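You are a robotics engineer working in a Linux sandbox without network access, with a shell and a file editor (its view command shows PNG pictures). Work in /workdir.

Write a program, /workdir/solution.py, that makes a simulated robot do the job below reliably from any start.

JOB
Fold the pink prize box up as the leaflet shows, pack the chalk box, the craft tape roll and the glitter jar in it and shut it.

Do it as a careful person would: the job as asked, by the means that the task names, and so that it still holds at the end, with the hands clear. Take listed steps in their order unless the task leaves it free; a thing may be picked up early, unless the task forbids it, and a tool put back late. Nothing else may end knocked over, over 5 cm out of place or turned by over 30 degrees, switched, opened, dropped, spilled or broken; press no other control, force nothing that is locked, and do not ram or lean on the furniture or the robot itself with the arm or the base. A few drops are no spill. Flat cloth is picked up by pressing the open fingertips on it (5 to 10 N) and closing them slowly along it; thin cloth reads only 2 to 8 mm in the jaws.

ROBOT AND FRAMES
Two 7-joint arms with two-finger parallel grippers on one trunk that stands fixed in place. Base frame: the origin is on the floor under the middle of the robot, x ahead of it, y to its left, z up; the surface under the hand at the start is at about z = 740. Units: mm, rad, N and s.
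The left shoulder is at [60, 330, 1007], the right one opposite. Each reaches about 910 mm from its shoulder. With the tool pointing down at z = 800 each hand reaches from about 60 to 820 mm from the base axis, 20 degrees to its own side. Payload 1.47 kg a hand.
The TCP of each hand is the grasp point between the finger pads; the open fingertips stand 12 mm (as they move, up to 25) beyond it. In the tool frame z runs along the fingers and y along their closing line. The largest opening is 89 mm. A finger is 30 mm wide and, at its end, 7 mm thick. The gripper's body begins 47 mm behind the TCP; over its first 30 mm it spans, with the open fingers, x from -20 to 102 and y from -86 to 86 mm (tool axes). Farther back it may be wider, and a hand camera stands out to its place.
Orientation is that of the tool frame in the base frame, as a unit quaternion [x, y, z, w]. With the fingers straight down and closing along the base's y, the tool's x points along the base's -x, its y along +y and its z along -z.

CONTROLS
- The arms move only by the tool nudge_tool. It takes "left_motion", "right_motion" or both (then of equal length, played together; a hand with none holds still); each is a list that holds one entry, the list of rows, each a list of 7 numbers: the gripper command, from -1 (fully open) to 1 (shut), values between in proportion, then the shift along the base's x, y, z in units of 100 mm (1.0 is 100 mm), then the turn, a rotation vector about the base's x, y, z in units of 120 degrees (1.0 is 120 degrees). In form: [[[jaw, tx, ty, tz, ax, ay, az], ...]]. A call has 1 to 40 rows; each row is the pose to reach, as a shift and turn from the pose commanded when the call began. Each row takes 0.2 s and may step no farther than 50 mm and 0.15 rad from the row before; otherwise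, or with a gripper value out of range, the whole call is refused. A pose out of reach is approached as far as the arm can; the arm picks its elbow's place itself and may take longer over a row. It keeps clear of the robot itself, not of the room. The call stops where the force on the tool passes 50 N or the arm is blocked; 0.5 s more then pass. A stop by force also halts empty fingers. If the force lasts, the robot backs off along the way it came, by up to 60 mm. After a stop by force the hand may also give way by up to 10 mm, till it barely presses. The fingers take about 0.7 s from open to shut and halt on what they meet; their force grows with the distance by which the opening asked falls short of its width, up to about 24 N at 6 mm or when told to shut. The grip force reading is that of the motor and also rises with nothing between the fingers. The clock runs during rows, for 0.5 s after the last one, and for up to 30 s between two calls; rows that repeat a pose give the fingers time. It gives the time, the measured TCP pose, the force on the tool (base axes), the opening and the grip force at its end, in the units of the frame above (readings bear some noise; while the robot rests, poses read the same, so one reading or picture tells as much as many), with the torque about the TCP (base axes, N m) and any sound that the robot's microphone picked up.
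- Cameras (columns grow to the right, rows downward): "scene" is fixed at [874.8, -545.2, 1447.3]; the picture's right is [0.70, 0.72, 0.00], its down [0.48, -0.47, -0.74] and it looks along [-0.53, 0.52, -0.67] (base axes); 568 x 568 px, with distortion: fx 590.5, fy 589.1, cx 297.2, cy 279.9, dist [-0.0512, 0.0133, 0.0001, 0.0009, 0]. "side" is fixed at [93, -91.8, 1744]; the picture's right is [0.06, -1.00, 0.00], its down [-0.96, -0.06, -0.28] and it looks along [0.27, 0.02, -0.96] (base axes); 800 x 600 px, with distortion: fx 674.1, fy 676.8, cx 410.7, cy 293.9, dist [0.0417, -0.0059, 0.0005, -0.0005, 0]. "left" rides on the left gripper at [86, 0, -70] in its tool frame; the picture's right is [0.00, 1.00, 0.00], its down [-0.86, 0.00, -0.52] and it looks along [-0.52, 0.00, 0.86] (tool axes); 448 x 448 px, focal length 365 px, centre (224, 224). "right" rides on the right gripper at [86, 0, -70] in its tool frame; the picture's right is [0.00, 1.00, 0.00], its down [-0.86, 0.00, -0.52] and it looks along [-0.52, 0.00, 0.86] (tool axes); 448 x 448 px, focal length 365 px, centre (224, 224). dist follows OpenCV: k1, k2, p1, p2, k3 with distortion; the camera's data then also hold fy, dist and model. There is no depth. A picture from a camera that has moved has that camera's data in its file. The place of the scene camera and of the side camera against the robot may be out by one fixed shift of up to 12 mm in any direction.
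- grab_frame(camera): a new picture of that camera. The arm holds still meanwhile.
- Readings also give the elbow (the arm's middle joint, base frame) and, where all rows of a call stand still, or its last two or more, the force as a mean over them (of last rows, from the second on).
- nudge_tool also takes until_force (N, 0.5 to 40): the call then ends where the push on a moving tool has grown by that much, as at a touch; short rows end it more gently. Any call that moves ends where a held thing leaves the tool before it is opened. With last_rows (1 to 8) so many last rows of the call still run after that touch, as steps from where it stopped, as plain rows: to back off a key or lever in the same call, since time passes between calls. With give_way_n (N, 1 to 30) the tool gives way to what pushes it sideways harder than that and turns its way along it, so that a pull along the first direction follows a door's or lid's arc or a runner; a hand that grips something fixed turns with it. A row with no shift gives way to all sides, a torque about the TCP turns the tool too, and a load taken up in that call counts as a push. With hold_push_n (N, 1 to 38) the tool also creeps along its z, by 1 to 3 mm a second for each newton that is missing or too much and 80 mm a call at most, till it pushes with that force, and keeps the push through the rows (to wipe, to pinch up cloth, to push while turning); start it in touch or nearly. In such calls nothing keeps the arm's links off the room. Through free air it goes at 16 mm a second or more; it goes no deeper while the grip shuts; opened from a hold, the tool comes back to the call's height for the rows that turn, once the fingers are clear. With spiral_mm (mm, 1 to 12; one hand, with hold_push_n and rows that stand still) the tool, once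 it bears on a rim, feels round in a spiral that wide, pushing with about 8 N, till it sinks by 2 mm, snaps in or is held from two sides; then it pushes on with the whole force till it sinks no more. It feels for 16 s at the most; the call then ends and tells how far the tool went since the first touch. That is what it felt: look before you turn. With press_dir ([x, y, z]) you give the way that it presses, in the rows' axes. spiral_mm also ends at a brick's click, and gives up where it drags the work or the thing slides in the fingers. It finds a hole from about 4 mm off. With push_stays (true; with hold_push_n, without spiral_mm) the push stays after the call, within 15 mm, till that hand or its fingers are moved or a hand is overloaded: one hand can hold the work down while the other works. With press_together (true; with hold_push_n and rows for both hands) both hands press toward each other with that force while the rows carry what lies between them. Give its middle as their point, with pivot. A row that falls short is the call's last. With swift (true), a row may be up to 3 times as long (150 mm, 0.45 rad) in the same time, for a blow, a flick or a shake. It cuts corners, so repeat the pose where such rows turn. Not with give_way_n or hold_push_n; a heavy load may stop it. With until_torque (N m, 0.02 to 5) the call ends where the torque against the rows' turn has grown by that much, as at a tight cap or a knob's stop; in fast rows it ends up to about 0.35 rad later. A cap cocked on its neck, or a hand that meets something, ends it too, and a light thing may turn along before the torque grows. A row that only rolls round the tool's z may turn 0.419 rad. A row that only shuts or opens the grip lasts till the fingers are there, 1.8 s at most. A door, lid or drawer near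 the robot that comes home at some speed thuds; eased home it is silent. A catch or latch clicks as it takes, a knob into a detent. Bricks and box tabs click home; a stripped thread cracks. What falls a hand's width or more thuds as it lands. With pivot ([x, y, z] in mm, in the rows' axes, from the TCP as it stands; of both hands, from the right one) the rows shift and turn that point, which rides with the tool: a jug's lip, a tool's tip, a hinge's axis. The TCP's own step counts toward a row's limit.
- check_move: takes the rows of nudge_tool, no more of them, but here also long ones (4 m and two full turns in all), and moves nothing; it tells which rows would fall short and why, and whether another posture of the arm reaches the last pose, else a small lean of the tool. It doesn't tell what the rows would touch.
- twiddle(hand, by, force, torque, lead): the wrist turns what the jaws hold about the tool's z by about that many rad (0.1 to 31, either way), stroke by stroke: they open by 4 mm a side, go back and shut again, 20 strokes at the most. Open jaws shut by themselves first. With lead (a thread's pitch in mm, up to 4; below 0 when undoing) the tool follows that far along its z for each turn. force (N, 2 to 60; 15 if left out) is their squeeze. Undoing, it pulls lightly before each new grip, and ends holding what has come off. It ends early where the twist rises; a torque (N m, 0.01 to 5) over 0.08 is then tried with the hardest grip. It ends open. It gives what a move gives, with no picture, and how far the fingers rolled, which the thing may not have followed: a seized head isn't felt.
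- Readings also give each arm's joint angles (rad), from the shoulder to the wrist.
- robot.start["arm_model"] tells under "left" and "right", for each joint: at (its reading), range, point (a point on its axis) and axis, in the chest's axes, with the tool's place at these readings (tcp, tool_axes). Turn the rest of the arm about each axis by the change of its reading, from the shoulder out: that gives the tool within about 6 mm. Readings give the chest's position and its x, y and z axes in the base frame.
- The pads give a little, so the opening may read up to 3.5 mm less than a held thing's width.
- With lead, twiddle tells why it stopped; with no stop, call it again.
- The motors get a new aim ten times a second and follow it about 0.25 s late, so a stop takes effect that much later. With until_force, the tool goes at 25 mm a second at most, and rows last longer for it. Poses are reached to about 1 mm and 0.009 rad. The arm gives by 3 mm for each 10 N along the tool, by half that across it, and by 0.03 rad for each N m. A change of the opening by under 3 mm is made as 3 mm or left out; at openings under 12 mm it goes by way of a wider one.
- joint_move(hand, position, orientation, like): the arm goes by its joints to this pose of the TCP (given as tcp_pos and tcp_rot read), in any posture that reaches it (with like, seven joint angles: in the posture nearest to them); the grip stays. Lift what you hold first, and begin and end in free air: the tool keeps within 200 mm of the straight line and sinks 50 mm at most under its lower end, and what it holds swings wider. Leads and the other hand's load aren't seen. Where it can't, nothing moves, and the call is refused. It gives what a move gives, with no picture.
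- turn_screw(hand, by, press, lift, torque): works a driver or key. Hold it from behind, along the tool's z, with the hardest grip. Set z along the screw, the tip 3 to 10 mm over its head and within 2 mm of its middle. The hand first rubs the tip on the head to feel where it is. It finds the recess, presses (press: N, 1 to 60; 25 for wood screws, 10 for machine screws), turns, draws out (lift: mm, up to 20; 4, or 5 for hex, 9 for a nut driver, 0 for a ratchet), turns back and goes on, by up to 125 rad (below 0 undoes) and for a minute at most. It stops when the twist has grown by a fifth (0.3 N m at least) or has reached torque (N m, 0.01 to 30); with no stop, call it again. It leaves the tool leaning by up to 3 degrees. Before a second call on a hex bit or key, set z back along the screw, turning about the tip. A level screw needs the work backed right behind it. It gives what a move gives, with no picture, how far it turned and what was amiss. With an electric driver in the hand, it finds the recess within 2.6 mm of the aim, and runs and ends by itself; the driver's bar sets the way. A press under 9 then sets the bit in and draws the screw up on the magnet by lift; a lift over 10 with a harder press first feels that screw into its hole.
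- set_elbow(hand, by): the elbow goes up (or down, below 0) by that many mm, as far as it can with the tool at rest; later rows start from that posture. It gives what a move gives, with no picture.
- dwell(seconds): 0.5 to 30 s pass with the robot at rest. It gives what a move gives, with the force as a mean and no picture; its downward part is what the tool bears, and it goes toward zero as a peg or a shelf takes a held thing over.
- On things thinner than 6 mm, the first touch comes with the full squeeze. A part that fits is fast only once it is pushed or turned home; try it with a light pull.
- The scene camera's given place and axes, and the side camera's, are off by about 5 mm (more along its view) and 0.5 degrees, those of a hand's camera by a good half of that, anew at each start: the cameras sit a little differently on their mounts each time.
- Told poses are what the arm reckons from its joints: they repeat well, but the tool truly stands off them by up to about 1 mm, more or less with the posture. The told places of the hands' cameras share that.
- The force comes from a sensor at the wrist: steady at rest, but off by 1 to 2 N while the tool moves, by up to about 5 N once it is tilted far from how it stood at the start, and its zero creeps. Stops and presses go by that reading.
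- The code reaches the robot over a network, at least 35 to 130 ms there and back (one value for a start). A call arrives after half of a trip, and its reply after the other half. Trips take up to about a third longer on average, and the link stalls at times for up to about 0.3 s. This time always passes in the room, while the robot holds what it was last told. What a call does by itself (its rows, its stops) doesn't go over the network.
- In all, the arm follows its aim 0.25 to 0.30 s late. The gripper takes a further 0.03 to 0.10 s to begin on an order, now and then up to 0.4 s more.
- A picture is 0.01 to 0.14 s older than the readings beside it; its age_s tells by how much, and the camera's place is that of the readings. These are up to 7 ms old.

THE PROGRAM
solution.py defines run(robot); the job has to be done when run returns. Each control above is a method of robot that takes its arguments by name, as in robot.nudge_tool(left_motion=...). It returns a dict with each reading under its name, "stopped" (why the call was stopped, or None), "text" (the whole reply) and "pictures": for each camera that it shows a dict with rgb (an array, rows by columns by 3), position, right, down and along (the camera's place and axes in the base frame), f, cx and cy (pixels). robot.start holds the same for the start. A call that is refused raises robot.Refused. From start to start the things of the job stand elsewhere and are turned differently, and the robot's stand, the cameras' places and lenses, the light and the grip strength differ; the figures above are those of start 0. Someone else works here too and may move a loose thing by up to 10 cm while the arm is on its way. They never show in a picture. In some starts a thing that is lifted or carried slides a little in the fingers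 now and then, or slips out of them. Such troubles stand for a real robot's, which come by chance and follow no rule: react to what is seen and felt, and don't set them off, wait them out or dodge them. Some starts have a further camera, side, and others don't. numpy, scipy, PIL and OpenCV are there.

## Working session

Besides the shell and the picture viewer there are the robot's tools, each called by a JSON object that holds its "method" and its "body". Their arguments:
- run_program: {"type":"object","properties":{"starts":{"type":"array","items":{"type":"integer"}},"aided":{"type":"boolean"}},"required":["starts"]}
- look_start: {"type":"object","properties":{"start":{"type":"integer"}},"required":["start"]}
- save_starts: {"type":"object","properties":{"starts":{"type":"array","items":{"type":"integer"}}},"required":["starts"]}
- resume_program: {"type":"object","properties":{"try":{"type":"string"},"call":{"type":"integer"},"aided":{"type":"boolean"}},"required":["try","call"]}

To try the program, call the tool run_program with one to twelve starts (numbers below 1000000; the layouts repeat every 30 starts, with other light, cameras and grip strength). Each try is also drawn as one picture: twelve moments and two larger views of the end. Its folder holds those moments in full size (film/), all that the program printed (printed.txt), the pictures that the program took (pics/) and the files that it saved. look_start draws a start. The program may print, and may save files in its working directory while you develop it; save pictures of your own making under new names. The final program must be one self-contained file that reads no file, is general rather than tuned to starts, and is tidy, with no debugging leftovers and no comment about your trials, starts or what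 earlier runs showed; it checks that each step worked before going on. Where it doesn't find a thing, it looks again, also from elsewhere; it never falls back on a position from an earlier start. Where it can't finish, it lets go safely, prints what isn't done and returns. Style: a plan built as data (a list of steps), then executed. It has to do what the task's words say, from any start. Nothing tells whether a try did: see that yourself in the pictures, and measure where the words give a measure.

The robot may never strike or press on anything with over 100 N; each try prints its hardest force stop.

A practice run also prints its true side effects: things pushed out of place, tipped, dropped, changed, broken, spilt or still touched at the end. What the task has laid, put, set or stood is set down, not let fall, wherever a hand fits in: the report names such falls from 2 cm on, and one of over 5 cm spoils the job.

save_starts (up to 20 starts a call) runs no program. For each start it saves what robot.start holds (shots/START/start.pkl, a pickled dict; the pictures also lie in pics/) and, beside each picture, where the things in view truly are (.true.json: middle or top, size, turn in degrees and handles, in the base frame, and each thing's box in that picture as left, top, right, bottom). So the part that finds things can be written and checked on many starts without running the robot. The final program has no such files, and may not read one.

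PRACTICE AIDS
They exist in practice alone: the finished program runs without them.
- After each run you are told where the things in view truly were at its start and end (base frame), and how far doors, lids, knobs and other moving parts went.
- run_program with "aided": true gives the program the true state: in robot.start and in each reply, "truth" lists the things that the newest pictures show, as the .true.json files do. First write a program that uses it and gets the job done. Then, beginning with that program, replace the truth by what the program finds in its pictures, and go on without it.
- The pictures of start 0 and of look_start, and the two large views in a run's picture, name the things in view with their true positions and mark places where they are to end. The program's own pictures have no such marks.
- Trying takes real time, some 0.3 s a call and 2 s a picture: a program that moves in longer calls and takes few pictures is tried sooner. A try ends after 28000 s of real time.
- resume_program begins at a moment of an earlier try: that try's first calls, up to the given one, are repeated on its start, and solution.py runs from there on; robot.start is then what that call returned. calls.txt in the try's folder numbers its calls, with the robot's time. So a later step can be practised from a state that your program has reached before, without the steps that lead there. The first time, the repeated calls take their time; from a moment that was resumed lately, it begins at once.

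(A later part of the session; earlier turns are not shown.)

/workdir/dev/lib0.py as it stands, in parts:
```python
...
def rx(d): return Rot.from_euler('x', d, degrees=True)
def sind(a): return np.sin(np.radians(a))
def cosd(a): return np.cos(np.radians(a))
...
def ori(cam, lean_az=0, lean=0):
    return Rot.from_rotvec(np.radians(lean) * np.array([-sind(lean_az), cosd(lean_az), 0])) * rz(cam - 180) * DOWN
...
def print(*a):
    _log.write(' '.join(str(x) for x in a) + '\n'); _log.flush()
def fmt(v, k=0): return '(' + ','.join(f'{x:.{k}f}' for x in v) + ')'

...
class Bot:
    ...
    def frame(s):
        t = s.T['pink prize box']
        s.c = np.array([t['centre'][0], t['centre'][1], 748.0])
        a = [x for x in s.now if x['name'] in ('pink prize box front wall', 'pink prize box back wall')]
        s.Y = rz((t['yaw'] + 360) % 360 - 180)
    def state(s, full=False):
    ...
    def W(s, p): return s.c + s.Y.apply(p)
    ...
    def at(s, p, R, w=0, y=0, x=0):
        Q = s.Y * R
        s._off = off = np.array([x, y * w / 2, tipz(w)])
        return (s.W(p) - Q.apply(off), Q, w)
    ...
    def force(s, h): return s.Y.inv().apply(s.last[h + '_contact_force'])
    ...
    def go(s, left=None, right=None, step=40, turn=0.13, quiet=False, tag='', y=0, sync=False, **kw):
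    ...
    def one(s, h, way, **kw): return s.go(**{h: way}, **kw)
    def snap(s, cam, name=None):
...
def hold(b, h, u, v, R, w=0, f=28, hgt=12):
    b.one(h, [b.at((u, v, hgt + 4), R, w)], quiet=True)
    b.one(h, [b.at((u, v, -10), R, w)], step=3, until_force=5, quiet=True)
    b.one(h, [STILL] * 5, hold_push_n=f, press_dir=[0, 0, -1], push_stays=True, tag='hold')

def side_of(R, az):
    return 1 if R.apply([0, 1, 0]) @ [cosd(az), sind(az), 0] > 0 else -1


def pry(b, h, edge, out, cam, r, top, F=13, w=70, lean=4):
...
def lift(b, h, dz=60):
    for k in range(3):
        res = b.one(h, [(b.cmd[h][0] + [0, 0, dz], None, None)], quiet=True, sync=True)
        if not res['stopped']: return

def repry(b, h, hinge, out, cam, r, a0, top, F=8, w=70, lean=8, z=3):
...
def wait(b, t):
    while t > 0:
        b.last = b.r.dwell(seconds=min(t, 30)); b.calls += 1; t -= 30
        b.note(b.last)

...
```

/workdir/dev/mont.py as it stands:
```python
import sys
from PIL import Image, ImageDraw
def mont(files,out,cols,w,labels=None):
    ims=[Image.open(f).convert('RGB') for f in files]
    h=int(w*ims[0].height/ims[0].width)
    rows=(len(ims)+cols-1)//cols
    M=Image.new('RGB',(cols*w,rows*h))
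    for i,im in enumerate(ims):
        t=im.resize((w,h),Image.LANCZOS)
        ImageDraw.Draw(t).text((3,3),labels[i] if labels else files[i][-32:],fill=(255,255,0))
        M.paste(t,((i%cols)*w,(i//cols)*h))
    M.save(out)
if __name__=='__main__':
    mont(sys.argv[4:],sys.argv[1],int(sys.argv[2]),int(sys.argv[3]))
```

```bash
cd /workdir
python3 - <<'EOF'
s=open('dev/lib0.py').read()
s+='''
def pitched(b, pose, a, v0):
    p, R, w = pose
    Q = b.Y * rx(a) * b.Y.inv(); o = b.W((0, v0, 0))
    return (o + Q.apply(p - o), Q * R, w)
'''
open('dev/lib0.py','w').write(s)
EOF
cat > dev/e13.py <<'EOF'

def fold_flat(b, hinge, out, cam, r, top, name, shift=(0, 0), back=0):
    o = np.array([cosd(out), sind(out)]); hinge = np.array(hinge, float)
    N, y = pry(b, 'right', hinge + (r + 0.5) * o, out, cam, r, 42)
    repry(b, 'right', hinge, out, cam, r, 17, 46)
    k = r / 47.5
    b.one('right', [(b.cmd['right'][0] + k * 10 * N + [0, 0, 7 * k], None, None), (b.cmd['right'][0] + k * 18 * N + [0, 0, 10 * k], None, None)], step=4, tag='in', y=y, sync=True)
    def P(s, z, w=24, lean=4):
        R = ori(cam, out, lean)
        y = side_of(R, out)
        return b.at((*(hinge + shift + s * o), z), rx(back) * R, w, y)
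    def A(a, q=r - 9): return P(q * cosd(a) + 1.5 * sind(a), 1.5 + q * sind(a) - 1.5 * cosd(a))
    b.one('right', [A(90, r - 11), A(105), A(120), A(135)], step=5, tag='135', y=y)
    b.one('right', [A(150), A(top)], step=3, tag=top, y=y)
    wait(b, 10)
    print('   ', b.state(True), fmt(b.force('right'), 1))
    b.one('right', [A(a) for a in (140, 120, 100, 80)], step=8, tag='back', y=y)
    b.one('right', [P(14, 75)], tag='up', y=y)

def main(b):
    b.snap('scene'); b.frame()
    def G(z, w, dv=0): return b.at((0, 69 + dv, z), ori(0), w)
    b.go(left=[G(100, 36)], right=[b.at((0, -330, 150), ori(0), 50)], quiet=True)
    b.one('left', [G(22, 36), G(22, 16)] + [G(22, 0)] * 3, tag='pinch')
    b.one('left', [G(23, 0, 40)], step=15, tag='drag')
    b.frame()
    g = G(22, 0)
    b.one('left', [pitched(b, g, -a, 73.5) for a in (3, 6, 9, 12)], tag='tilt')
    b.snap('scene')
    def K(a, r, lean, w=50):
        R = ori(0, -90, lean)
        return b.at((0, -72 - r * cosd(a) - 1.5 * sind(a), 1.5 + r * sind(a) - 1.5 * cosd(a)), R, w, side_of(R, -90))
    y = side_of(ori(0), -90)
    b.one('right', [K(12, 270, 45), K(3, 235, 45), K(3, 200, 45)], step=20, tag='under', y=y)
    t = np.linspace(0, 1, 5)[1:]
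    b.go(left=[pitched(b, g, -12 * (1 - k), 73.5) for k in t], right=[K(3 + 10 * k, 198, 45) for k in t], tag='level')
    b.one('right', [K(a, 194, 45) for a in (20, 30, 40, 50)], step=20, tag=50, y=y)
    b.one('right', [K(a, 192, 95 - a) for a in (60, 70, 80, 90, 95)], step=20, tag=95, y=y)
    b.snap('scene')
    b.one('right', [K(a, 192, min(45, 95 - a)) for a in (85, 75, 65, 55, 45, 35, 28)], step=30, tag='back', y=y)
    b.one('right', [K(30, 260, 45), K(42, 290, 20)], tag='out', y=y)
    b.one('left', [G(22, 36)] * 2 + [G(110, 36)], tag='let go')
    b.snap('scene'); b.frame()
    L = ori(90, 90, 15)
    def H(a, r=88): return b.at((0, -72 - r * cosd(a), 7 + r * sind(a)), L, 0)
    b.go(left=[b.at((0, 0, 130), L, 0), H(70)], right=[b.at((-60, -340, 190), ori(-90), 70)], quiet=True)
    b.one('left', [H(a) for a in range(60, 9, -10)], step=12, tag='lay')
    hold(b, 'left', 0, -160, L, 0)
    b.snap('scene')
    t = b.T['pink prize box lid']['centre']
    b.c[:2] = np.array(t[:2]) - b.Y.apply([0, -186.5, 0])[:2]
    print(t, b.T['pink prize box'])
    fold_flat(b, (-81.5, -190), 180, -90, 38.5, 158, 'right lid wing', (0, -22), 15)
    fold_flat(b, (81.5, -190), 0, -90, 38.5, 158, 'left lid wing', (0, -22), 15)
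    b.snap('scene')
    b.one('right', [b.at((0, -290, 90), ori(0), 70)], quiet=True)
    fold_flat(b, (0, -253), -90, 0, 38, 166, 'lid flap', (0, 0), 12)
    b.one('right', [b.at((0, -330, 190), ori(0), 40)], quiet=True)
    b.snap('scene')
    lift(b, 'left', 130)
    b.snap('scene')
EOF
cat dev/lib0.py dev/e13.py > solution.py; tail -3 runs/022_start0/calls.txt
```

```text
138 286.9 s nudge_tool
139 286.9 s grab_frame
140 287.0 s grab_frame
```

{"method": "resume_program", "body": {"try": "runs/022_start0", "call": 138, "aided": true}}

```text
start 0: the program ran to its end; ended at 441 s after 75 calls; force stops 0; side effects: none; picture: runs/023_start0/film.png
truly, at the start (base frame, mm): pink prize box middle [402.0, -148.0, 749.0], turned 179.0 degrees; chalk box middle [289.0, 131.0, 758.0], turned 120.0 degrees; pink prize box inside top [402.0, -150.0, 751.0], turned 179.0 degrees; craft tape roll middle [384.0, 150.0, 758.0], turned -35.0 degrees; glitter jar middle [291.0, 49.0, 760.0], turned 150.0 degrees; pink prize box back wall middle [400.0, -244.0, 749.0], turned to -0.0 degrees (shut 90.0, open 0.0); pink prize box left back ear middle [510.0, -245.0, 749.0], turned to 0.0 degrees (shut 90.0, open 0.0); project board middle [401.0, -160.0, 744.0], turned -91.0 degrees; pink prize box left side middle [512.0, -150.0, 749.0], turned to 0.0 degrees (shut 90.0, open 0.0); pink prize box lid middle [398.0, -334.0, 749.0], turned to 0.0 degrees (shut 90.0, open 0.0); pink prize box left lid wing middle [499.0, -339.0, 749.0], turned to 0.0 degrees (shut 90.0, open 0.0); pink prize box right back ear middle [290.0, -241.0, 749.0], turned to 0.0 degrees (shut 90.0, open 0.0); pink prize box right side middle [291.0, -146.0, 749.0],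 turned to 0.0 degrees (shut 90.0, open 0.0); pink prize box right lid wing middle [298.0, -336.0, 749.0], turned to 0.0 degrees (shut 90.0, open 0.0); pink prize box front wall middle [403.0, -52.0, 749.0], turned to -0.0 degrees (shut 90.0, open 0.0); pink prize box lid flap middle [397.0, -420.0, 749.0], turned to 0.0 degrees (shut 90.0, open 0.0)
truly, at the end (base frame, mm): pink prize box middle [422.0, -115.0, 750.0], turned 179.0 degrees; chalk box middle [292.0, 129.0, 758.0], turned 120.0 degrees; pink prize box inside top [422.0, -117.0, 751.0], turned 179.0 degrees; craft tape roll middle [386.0, 148.0, 758.0], turned -35.0 degrees; glitter jar middle [294.0, 47.0, 760.0], turned 150.0 degrees; pink prize box lid flap middle [417.0, -348.0, 819.0], turned to 94.4 degrees (shut 90.0, open 0.0); pink prize box lid middle [418.0, -296.0, 775.0], turned to 23.3 degrees (shut 90.0, open 0.0); pink prize box right lid wing middle [337.0, -290.0, 793.0], turned to 92.9 degrees (shut 90.0, open 0.0); pink prize box left lid wing middle [498.0, -294.0, 793.0], turned to 97.4 degrees (shut 90.0, open 0.0); pink prize box right back ear middle [360.0, -188.0, 774.0], turned to 77.3 degrees (shut 90.0, open 0.0); pink prize box back wall middle [420.0, -211.0, 750.0], turned to -0.5 degrees (shut 90.0, open 0.0); pink prize box left back ear middle [481.0, -191.0, 774.0], turned to 77.6 degrees (shut 90.0, open 0.0); project board middle [404.0, -161.0, 744.0], turned -91.0 degrees; pink prize box right side middle [336.0, -113.0, 774.0], turned to 89.9 degrees (shut 90.0, open 0.0); pink prize box left side middle [509.0, -117.0, 774.0], turned to 89.9 degrees (shut 90.0, open 0.0); pink prize box wall top middle [424.0, -47.0, 797.0], turned to 92.1 degrees (shut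 90.0, open 0.0)
truly, parts that move: pink prize box back wall turns from 90 (shut) to 0 (open) degrees: -0 at the start, -1.4 to -0 on the way, -0.5 at the end; pink prize box left back ear turns from 90 (shut) to 0 (open) degrees: 0 at the start, 0 to 77.9 on the way, 77.6 at the end; pink prize box left side turns from 90 (shut) to 0 (open) degrees: 0 at the start, 0 to 90.1 on the way, 89.9 at the end; pink prize box lid turns from 90 (shut) to 0 (open) degrees: 0 at the start, -3.1 to 45.3 on the way, 23.3 at the end; pink prize box left lid wing turns from 90 (shut) to 0 (open) degrees: 0 at the start, 0 to 162.8 on the way, 97.4 at the end; pink prize box right back ear turns from 90 (shut) to 0 (open) degrees: 0 at the start, 0 to 77.6 on the way, 77.3 at the end; pink prize box right side turns from 90 (shut) to 0 (open) degrees: 0 at the start, 0 to 90.2 on the way, 89.9 at the end; pink prize box right lid wing turns from 90 (shut) to 0 (open) degrees: 0 at the start, 0 to 155.6 on the way, 92.9 at the end
```

```bash
cd /workdir && R=$(ls -d runs/*|tail -1); echo $R; cut -c1-220 $R/log.txt; python3 dev/mont.py dev/m1.png 4 400 $R/v_0[2-9]_scene.png
```

```text
runs/023_start0
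#1 snap 01 scene F=89 I=85 SL=90 SR=90 T=94 bL=78 bR=77 fL=90 ~box=413,-154,750,y179,t0
#3 pinch l (-0.1,68.7,23.1) e1.2 F(-1.2,0.3,2.6) w10 | F=90 I=87
#4 drag l (0.4,109.0,23.1) e0.3 F(0.4,-0.7,0.3) w10 | ~box=414,-114,750,y179,t0
#5 tilt l (0.0,73.1,23.4) e1.1 F(-1.5,-0.2,2.3) w10 | B=-1 ~box=414,-113,764,y179,t12
#6 snap 02 scene B=-1 F=90 I=87 SL=90 SR=90 T=94 bL=78 bR=77 fL=90 ~box=414,-113,764,y179,t12
#7 under r (-0.5,-270.8,9.9) e1.3 F(-0.7,-0.2,-0.4) w50 | lid=-3 ~box=414,-112,764,y179,t11
#8 level l (-0.0,69.6,23.0) e1.1 F(-1.4,-0.0,3.0) w10 | flap=1 lid=8 ~box=414,-113,750,y179,t1
#8 level r (-1.0,-246.8,61.8) e1.3 F(-1.0,-0.5,-1.1) w50 | 
#9 50 r (-0.4,-197.3,148.9) e0.7 F(-0.4,-0.8,-1.3) w50 | F=91 flap=3 lid=45 ~box=415,-114,751,y179,t2
#10 95 r (-0.2,-66.1,193.4) e10.8 F(-0.3,0.5,0.0) w50 | B=0 F=90 bR=78 lid=27 ~box=415,-114,750,y179,t0 right hand out of reach, approached as far as the arm can: row 9 (row 
#11 snap 03 scene F=90 I=87 SL=90 SR=90 T=94 bL=78 bR=78 fL=90 lid=27 ~box=415,-114,750,y179,t0
#12 back r (-0.4,-243.1,90.2) e1.0 F(-0.4,-0.0,-0.8) w50 | flap=1 ~box=414,-114,750,y179,t0
#13 out r (-0.1,-288.3,194.5) e0.2 F(-0.0,0.2,-0.1) w50 | 
#14 let go l (0.2,68.9,110.6) e0.6 F(0.1,-0.5,-0.2) w36 | F=89 T=92
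#15 snap 04 scene F=89 I=87 SL=90 SR=90 T=92 bL=78 bR=78 fL=90 flap=1 ~box=414,-114,750,y179,t0
#17 lay l (0.0,-158.8,22.4) e0.2 F(0.3,0.2,0.7) w0 | lid=24
#20 hold l (1.5,-161.8,4.7) e2.0 F(-6.6,10.6,26.8) w0 | B=-1 bR=77 lid=17 ~box=415,-119,783,y179,t16
#21 snap 05 scene B=-1 I=87 SL=90 SR=90 bL=78 bR=77 flap=1 lid=17 ~box=415,-119,783,y179,t16
[412.0, -300.0, 749.0] {'name': 'pink prize box', 'centre': [415.0, -119.0, 783.0], 'size': [173.0, 143.0, 3.0], 'yaw': 179.0, 'tilt': 16, 'foot_top_z': [762.0, 804.0]}
#26 edge r (-119.3,-190.8,-1.1) e3.2 F(-12.3,2.2,2.9) w73 | ~box=415,-120,783,y179,t16
#27 pry r (-109.9,-191.5,23.3) e1.6 F(-11.4,0.4,1.3) w72 | wR=38 ~box=416,-120,783,y179,t16
#29 under r (-122.7,-191.1,2.9) e1.7 F(-0.4,0.5,0.5) w70 | wR=14 ~box=416,-121,783,y179,t16
#30 edge r (-116.7,-190.9,1.7) e5.2 F(-6.4,0.6,1.1) w72 | 
#31 pry2 r (-109.1,-191.1,17.7) e2.5 F(-7.2,0.4,0.2) w72 | wR=39 ~box=417,-121,783,y179,t16
#32 in r (-99.8,-191.9,22.2) e6.4 F(-15.5,1.6,-4.4) w70 | wR=58
#33 135 r (-53.6,-210.7,28.4) e9.4 F(-3.5,1.0,0.7) w25 | wR=136
#34 158 r (-45.5,-211.0,19.9) e10.8 F(-2.9,-0.6,1.6) w25 | wR=156 ~box=417,-121,783,y180,t16
    B=-1 I=87 SL=90 SR=90 bL=78 bR=77 flap=1 lid=17 wR=156 ~box=417,-122,783,y180,t16 (-0.9,-1.0,1.6)
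#36 back r (-78.7,-210.6,35.5) e10.5 F(-0.4,0.3,-0.5) w24 | wR=93
#37 up r (-94.5,-211.8,75.1) e1.0 F(-0.2,0.3,-0.5) w24 | 
#42 edge r (123.3,-191.2,2.9) e3.1 F(11.2,0.4,-0.5) w73 | wL=7
#43 pry r (110.8,-191.8,28.1) e3.1 F(14.2,-0.9,-5.7) w71 | wL=47 ~box=417,-123,783,y179,t16
#45 under r (121.7,-189.7,2.7) e0.5 F(-0.5,0.2,-0.5) w70 | wL=19
#46 edge r (119.1,-190.0,4.8) e2.9 F(5.7,0.2,1.3) w72 | wL=24
#47 pry2 r (108.2,-190.1,20.5) e1.2 F(7.8,1.0,-2.5) w71 | wL=51
#48 in r (96.4,-191.0,24.7) e4.8 F(18.9,-1.4,-14.9) w68 | wL=73 ~box=416,-123,783,y179,t16
#49 135 r (56.4,-210.9,27.1) e6.6 F(2.5,0.2,0.6) w24 | wL=141
#50 158 r (48.5,-211.2,17.4) e7.1 F(1.9,0.0,1.5) w24 | wL=162 ~box=417,-123,783,y179,t16
    B=-1 I=87 SL=90 SR=90 bL=78 bR=77 flap=1 lid=17 wL=163 wR=93 ~box=418,-123,783,y179,t16 (1.5,0.4,1.1)
#52 back r (87.1,-211.6,28.7) e1.8 F(-0.3,-0.0,-0.8) w24 | wL=98
#53 up r (94.3,-212.9,72.8) e2.6 F(-0.8,0.2,-0.8) w24 | wL=97
#54 snap 06 scene B=-1 I=87 SL=90 SR=90 bL=78 bR=77 flap=1 lid=17 wL=97 wR=93 ~box=418,-123,783,y179,t16
#60 edge r (0.2,-294.5,0.7) e1.9 F(-1.9,-11.1,0.1) w72 | flap=3 ~box=419,-122,783,y179,t16
#61 pry r (0.4,-284.7,25.3) e1.2 F(0.1,-12.7,-2.9) w72 | flap=41
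#63 under r (-0.3,-292.9,2.4) e0.8 F(-1.1,-2.1,-0.1) w70 | flap=17 ~box=420,-122,783,y179,t16
#64 edge r (0.0,-291.3,4.2) e1.6 F(-0.9,-6.5,0.5) w71 | flap=20
#65 pry2 r (-0.0,-282.1,19.6) e1.0 F(-0.1,-5.1,-0.6) w71 | flap=46 ~box=420,-121,783,y179,t16
#66 in r (-2.0,-273.6,22.8) e7.8 F(1.2,-18.7,-11.3) w68 | flap=63
#67 135 r (2.4,-230.9,27.7) e5.7 F(-1.7,-13.4,-1.4) w23 | flap=133
#68 166 r (2.7,-221.4,15.8) e7.3 F(0.8,-10.5,0.0) w23 | flap=157 ~box=421,-121,783,y179,t16
    B=-1 I=87 SL=90 SR=90 bL=78 bR=77 flap=158 lid=17 wL=97 wR=93 ~box=422,-120,783,y179,t16 (1.8,-9.5,-0.6)
#70 back r (1.3,-252.1,34.0) e8.7 F(-0.4,-0.0,-0.6) w24 | flap=96
#71 up r (-0.0,-266.3,74.9) e0.7 F(-0.5,-0.4,-0.4) w24 | flap=94 ~box=422,-121,783,y179,t16
#73 snap 07 scene B=-1 I=87 SL=90 SR=90 bL=78 bR=77 flap=94 lid=17 wL=97 wR=93 ~box=422,-121,783,y179,t16
#75 snap 08 scene SL=90 SR=90 T=92 bL=78 bR=77 flap=94 lid=23 wL=97 wR=93 ~box=422,-115,750,y179,t0
```

View /workdir/dev/m1.png

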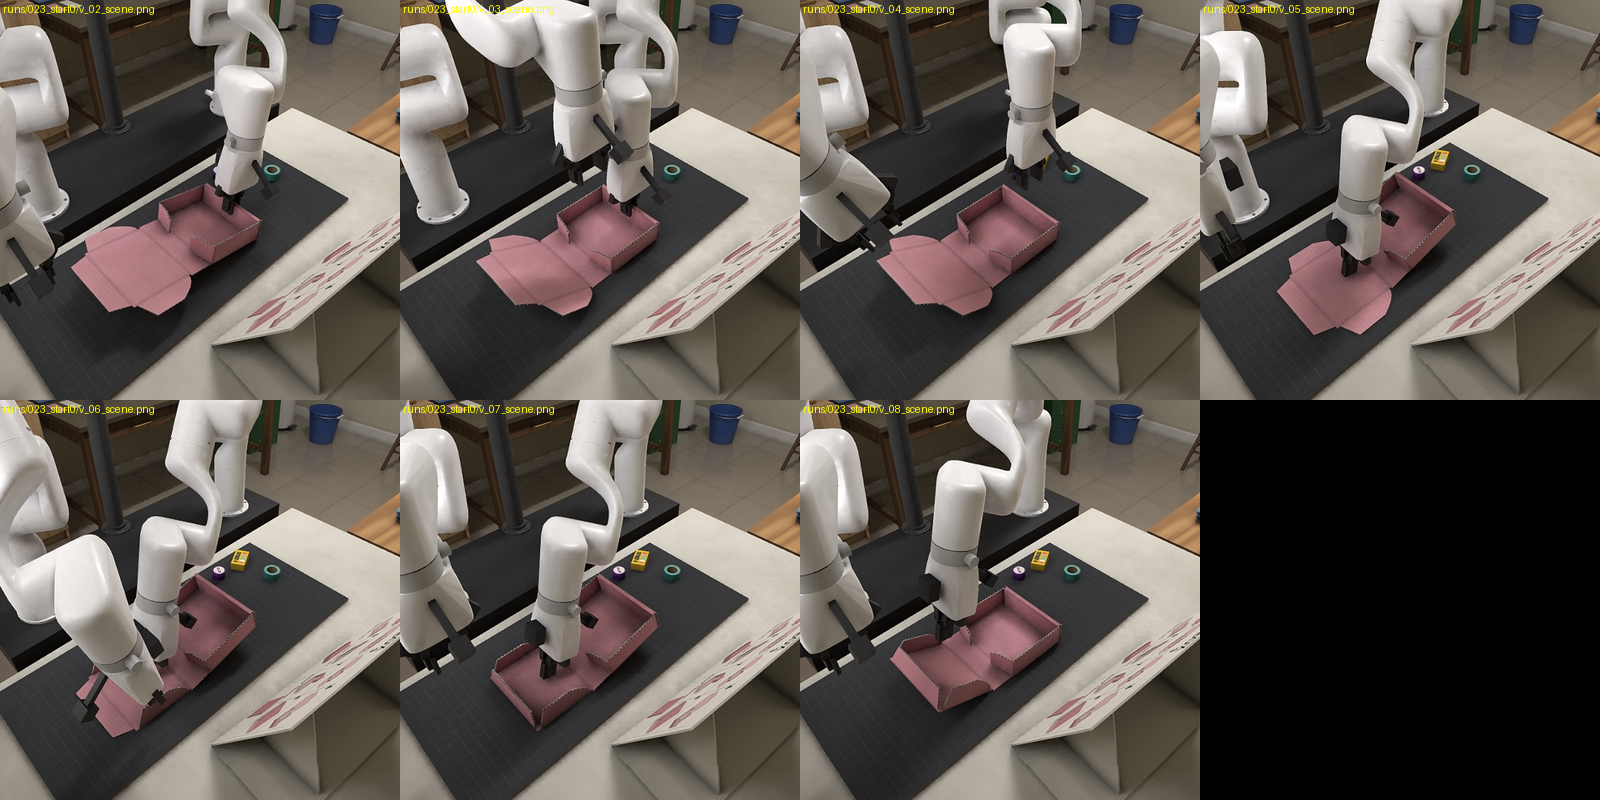

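```bash
cd /workdir; ls dev runs; cat dev/lib0.py
```

```text
dev:
e1.py
e10.py
e11.py
e12.py
e13.py
e2.py
e3.py
e4.py
e5.py
e6.py
e7.py
e8.py
e9.py
lib0.py
m1.png
m2.png
mont.py
rect.py
summ.py

runs:
003_start0
004_start0
005_start0
006_start0
007_start0
008_start0
009_start0
010_start0
011_start0
012_start0
013_start0
014_start0
015_start0
016_start0
017_start0
018_start0
019_start0
020_start0
021_start0
022_start0
023_start0
import numpy as np, cv2, pickle
from scipy.spatial.transform import Rotation as Rot

DOWN = Rot.from_quat([0, 1, 0, 0])
def rz(d): return Rot.from_euler('z', d, degrees=True)
def ry(d): return Rot.from_euler('y', d, degrees=True)
def rx(d): return Rot.from_euler('x', d, degrees=True)
def sind(a): return np.sin(np.radians(a))
def cosd(a): return np.cos(np.radians(a))
def jaw_of(w): return float(np.clip(1 - 2 * w / 89.0, -1, 1))
def tipz(w): return 25 + np.sqrt(55 ** 2 - (w / 2 - 8.8) ** 2) - 54.3
def ori(cam, lean_az=0, lean=0):
    return Rot.from_rotvec(np.radians(lean) * np.array([-sind(lean_az), cosd(lean_az), 0])) * rz(cam - 180) * DOWN
STD = ('stops so far', 't:', 'left_', 'right_', 'chest', 'left joints', 'right joints')
SH = {'back wall': 'B', 'left back ear': 'bL', 'right back ear': 'bR', 'left side': 'SL', 'right side': 'SR', 'lid': 'lid', 'left lid wing': 'wL', 'right lid wing': 'wR', 'front wall': 'F', 'lid flap': 'flap', 'wall top': 'T', 'inner wall': 'I', 'left front ear': 'fL', 'right front ear': 'fR'}
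STILL = (None, None, None)
OTHER = {'left': 'right', 'right': 'left'}
_log = open('log.txt', 'w')
def print(*a):
    _log.write(' '.join(str(x) for x in a) + '\n'); _log.flush()
def fmt(v, k=0): return '(' + ','.join(f'{x:.{k}f}' for x in v) + ')'

class Abort(Exception): pass

class Bot:
    def __init__(s, robot):
        s.r = robot
        s.last = robot.start
        s.n = 0
        s.calls = 0
        s.T = {}
        s.shown = {}
        s.loose = {'left': False, 'right': False}
        s.off = {'left': (0, 0, 25), 'right': (0, 0, 25)}
        s.cmd = {h: [np.array(robot.start[h + '_tcp_pos'], float), Rot.from_quat(robot.start[h + '_tcp_rot']), robot.start[h + '_gripper_width']] for h in ('left', 'right')}
        s.note(robot.start)
        s.c = np.zeros(3); s.Y = rz(0)
    def note(s, res):
        tr = res.get('truth') or []
        s.now = tr
        for t in tr: s.T[t['name']] = t
    def frame(s):
        t = s.T['pink prize box']
        s.c = np.array([t['centre'][0], t['centre'][1], 748.0])
        a = [x for x in s.now if x['name'] in ('pink prize box front wall', 'pink prize box back wall')]
        s.Y = rz((t['yaw'] + 360) % 360 - 180)
    def state(s, full=False):
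        o = {}
        for t in s.now:
            n = t['name'].replace('pink prize box ', '')
            if 'now' in t: o[SH.get(n, n)] = f"{t['now'] + 0.01:.0f}".replace('-0', '0')
            elif t['name'] == 'pink prize box': o['~box'] = "%d,%d,%d,y%d,t%d" % (*t['centre'], t['yaw'], t['tilt'])
        out = ' '.join(f'{k}={v}' for k, v in sorted(o.items()) if (v != '0' if full else v != s.shown.get(k, '0')))
        s.shown.update(o)
        return out
    def W(s, p): return s.c + s.Y.apply(p)
    def B(s, p): return s.Y.inv().apply(np.array(p) - s.c)
    def at(s, p, R, w=0, y=0, x=0):
        Q = s.Y * R
        s._off = off = np.array([x, y * w / 2, tipz(w)])
        return (s.W(p) - Q.apply(off), Q, w)
    def pos(s, h): return np.array(s.last[h + '_tcp_pos'], float)
    def rot(s, h): return Rot.from_quat(s.last[h + '_tcp_rot'])
    def force(s, h): return s.Y.inv().apply(s.last[h + '_contact_force'])
    def tip(s, h, y=0):
        w = s.cmd[h][2]
        return s.B(s.pos(h) + s.rot(h).apply([0, y * w / 2, tipz(w)]))
    def rows(s, h, way, step=40, turn=0.13):
        p, R, w = s.cmd[h]
        out = []
        for q, Q, v in way:
            q = p if q is None else np.array(q, float)
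            Q = R if Q is None else Q
            v = w if v is None else v
            d = (Q * R.inv()).as_rotvec()
            n = max(1, int(np.ceil(max(np.linalg.norm(q - p) / step, np.linalg.norm(d) / turn))))
            for i in range(1, n + 1):
                t = i / n
                out.append((p + (q - p) * t, Rot.from_rotvec(d * t) * R, w + (v - w) * t))
            p, R, w = q, Q, v
        return out
    def sync(s, h):
        s.cmd[h][0], s.cmd[h][1] = s.pos(h), s.rot(h)
        s.loose[h] = False
    def go(s, left=None, right=None, step=40, turn=0.13, quiet=False, tag='', y=0, sync=False, **kw):
        plan = {h: s.rows(h, w, step, turn) for h, w in (('left', left), ('right', right)) if w}
        n = max(len(v) for v in plan.values())
        for h in plan: plan[h] += [plan[h][-1]] * (n - len(plan[h]))
        a = 0
        while a < n:
            args = {}
            for h, rows in plan.items():
                p0, R0, _ = s.cmd[h]
                args[h + '_motion'] = [[[jaw_of(w), *((p - p0) / 100).tolist(), *((R * R0.inv()).as_rotvec() / np.radians(120)).tolist()] for p, R, w in rows[a:a + 40]]]
            res = s.r.nudge_tool(**args, **kw)
            s.calls += 1
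            s.last = res
            s.note(res)
            extra = [l for l in res['text'].split('\n') if not l.startswith(STD) and 'as much as was asked' not in l]
            for h, rows in plan.items():
                s.cmd[h] = list(rows[a:a + 40][-1])
                err = np.linalg.norm(s.pos(h) - s.cmd[h][0])
                free = np.linalg.norm(s.force(h)) < 2.5
                if res['stopped'] or kw.get('hold_push_n') or kw.get('give_way_n'):
                    s.sync(h); s.loose[h] = True
                elif free and (err > 2.0 or s.loose[h] and err > 1.2): s.sync(h)
                elif free: s.loose[h] = False
                if not quiet or extra:
                    print(f"#{s.calls} {tag} {h[0]} {fmt(s.tip(h, y), 1)} e{err:.1f} F{fmt(s.force(h), 1)} w{res[h+'_gripper_width']:.0f} | {s.state()}", *[e[:70] for e in extra])
            if res['stopped'] and 'passed its limit' in res['text']: raise Abort()
            if res['stopped'] and 'held thing left' in res['text']:
                d = sum(np.array([np.linalg.norm(p - s.cmd[h][0]) / 50 + (R * s.cmd[h][1].inv()).magnitude() / 0.15 for p, R, w in rows[a:a + 40]]) for h, rows in plan.items())
                a += int(np.argmin(d))
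                continue
            if res['stopped']: break
            a += 40
        if sync:
            for h in plan: s.sync(h)
        return res
    def one(s, h, way, **kw): return s.go(**{h: way}, **kw)
    def snap(s, cam, name=None):
        res = s.r.grab_frame(camera=cam)
        s.calls += 1
        s.note(res)
        pic = res['pictures'][cam]
        s.n += 1
        if not hasattr(s, 'calls0'): s.calls0 = 0
        name = f'{s.n:02d}{name or ""}'
        cv2.imwrite(f'v_{name}_{cam}.png', pic['rgb'][:, :, ::-1])
        pickle.dump({'pic': pic, 'truth': res.get('truth'), 'res': {k: v for k, v in s.last.items() if k != 'pictures'}}, open(f'v_{name}_{cam}.pkl', 'wb'))
        print(f'#{s.calls} snap', name, cam, s.state(True))
        return res

def hold(b, h, u, v, R, w=0, f=28, hgt=12):
    b.one(h, [b.at((u, v, hgt + 4), R, w)], quiet=True)
    b.one(h, [b.at((u, v, -10), R, w)], step=3, until_force=5, quiet=True)
    b.one(h, [STILL] * 5, hold_push_n=f, press_dir=[0, 0, -1], push_stays=True, tag='hold')

def side_of(R, az):
    return 1 if R.apply([0, 1, 0]) @ [cosd(az), sind(az), 0] > 0 else -1


def pry(b, h, edge, out, cam, r, top, F=13, w=70, lean=4):
    R = ori(cam, out, lean); y = side_of(R, out)
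    e = np.array([*edge, 0.0]); n = -np.array([cosd(out), sind(out), 0])
    def P(s, z): return b.at(e + s * n + [0, 0, z], R, w, y)
    b.one(h, [P(-8, 70)], quiet=True)
    b.one(h, [P(-8, 6)], quiet=True)
    b.one(h, [P(-8, -6)], step=2, until_force=3, quiet=True)
    z = b.tip(h, y)[2] + 0.2
    N = b.Y.apply(n)
    b.one(h, [P(-1, z)], quiet=True)
    b.one(h, [STILL] * 4, hold_push_n=F, press_dir=N.tolist(), tag='edge', y=y)
    p0 = b.cmd[h][0]
    way = [(p0 + r * ((1 - cosd(a)) * N + [0, 0, sind(a)]), None, None) for a in np.linspace(0, top, 6)[1:]]
    b.one(h, way, step=2, hold_push_n=F, press_dir=N.tolist(), tag='pry', y=y)
    return N, y

def lift(b, h, dz=60):
    for k in range(3):
        res = b.one(h, [(b.cmd[h][0] + [0, 0, dz], None, None)], quiet=True, sync=True)
        if not res['stopped']: return

def repry(b, h, hinge, out, cam, r, a0, top, F=8, w=70, lean=8, z=3):
    R = ori(cam, out, lean); y = side_of(R, out)
    n = -np.array([cosd(out), sind(out), 0]); e = np.array([*hinge, 0.0])
    def P(s, z): return b.at(e - s * n + [0, 0, z], R, w, y)
    t = b.tip(h, y)
    b.one(h, [P(r + 14, t[2])], quiet=True, sync=True)
    b.one(h, [P(r + 10, z), P(r * cosd(a0) + 3, z)], tag='under', y=y)
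    N = b.Y.apply(n)
    b.one(h, [STILL] * 3, hold_push_n=F, press_dir=N.tolist(), tag='edge', y=y)
    p0 = b.cmd[h][0]
    way = [(p0 + r * ((cosd(a0) - cosd(a)) * N + [0, 0, sind(a) - sind(a0)]), None, None) for a in np.linspace(a0, top, 5)[1:]]
    b.one(h, way, step=3, hold_push_n=F, press_dir=N.tolist(), tag='pry2', y=y)

def run(robot):
    b = Bot(robot); b.frame()
    try: main(b)
    except Abort:
        b.snap('scene')

def wait(b, t):
    while t > 0:
        b.last = b.r.dwell(seconds=min(t, 30)); b.calls += 1; t -= 30
        b.note(b.last)

def fold_ear(b, h, su, sv, cam0, top=142, t=0):
    b.frame()
    hinge = np.array([su * 86.5, sv * 68.5])
    turn = su * sv
    def P(a, z=22, w=6, du=0):
        d = np.array([-su * sind(a), sv * cosd(a)])
        return b.at((*(hinge + 38 * d + [su * du, 0]), z), ori(cam0 + turn * a), w)
    b.one(h, [P(0, 75, 50, 8)], quiet=True)
    b.one(h, [P(0, 22, 50, 8), P(0, 22, 30, 4)] + [P(0)] * 3, tag='fork')
    b.one(h, [P(a) for a in np.linspace(0, top, 21)[1:]], tag=top)
    wait(b, t)
    b.one(h, [P(a) for a in np.linspace(top, 85, 9)[1:]], tag=85)
    b.one(h, [P(85, 22, 25), P(85, 75, 25)], tag='off')

def pitched(b, pose, a, v0):
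    p, R, w = pose
    Q = b.Y * rx(a) * b.Y.inv(); o = b.W((0, v0, 0))
    return (o + Q.apply(p - o), Q * R, w)
```

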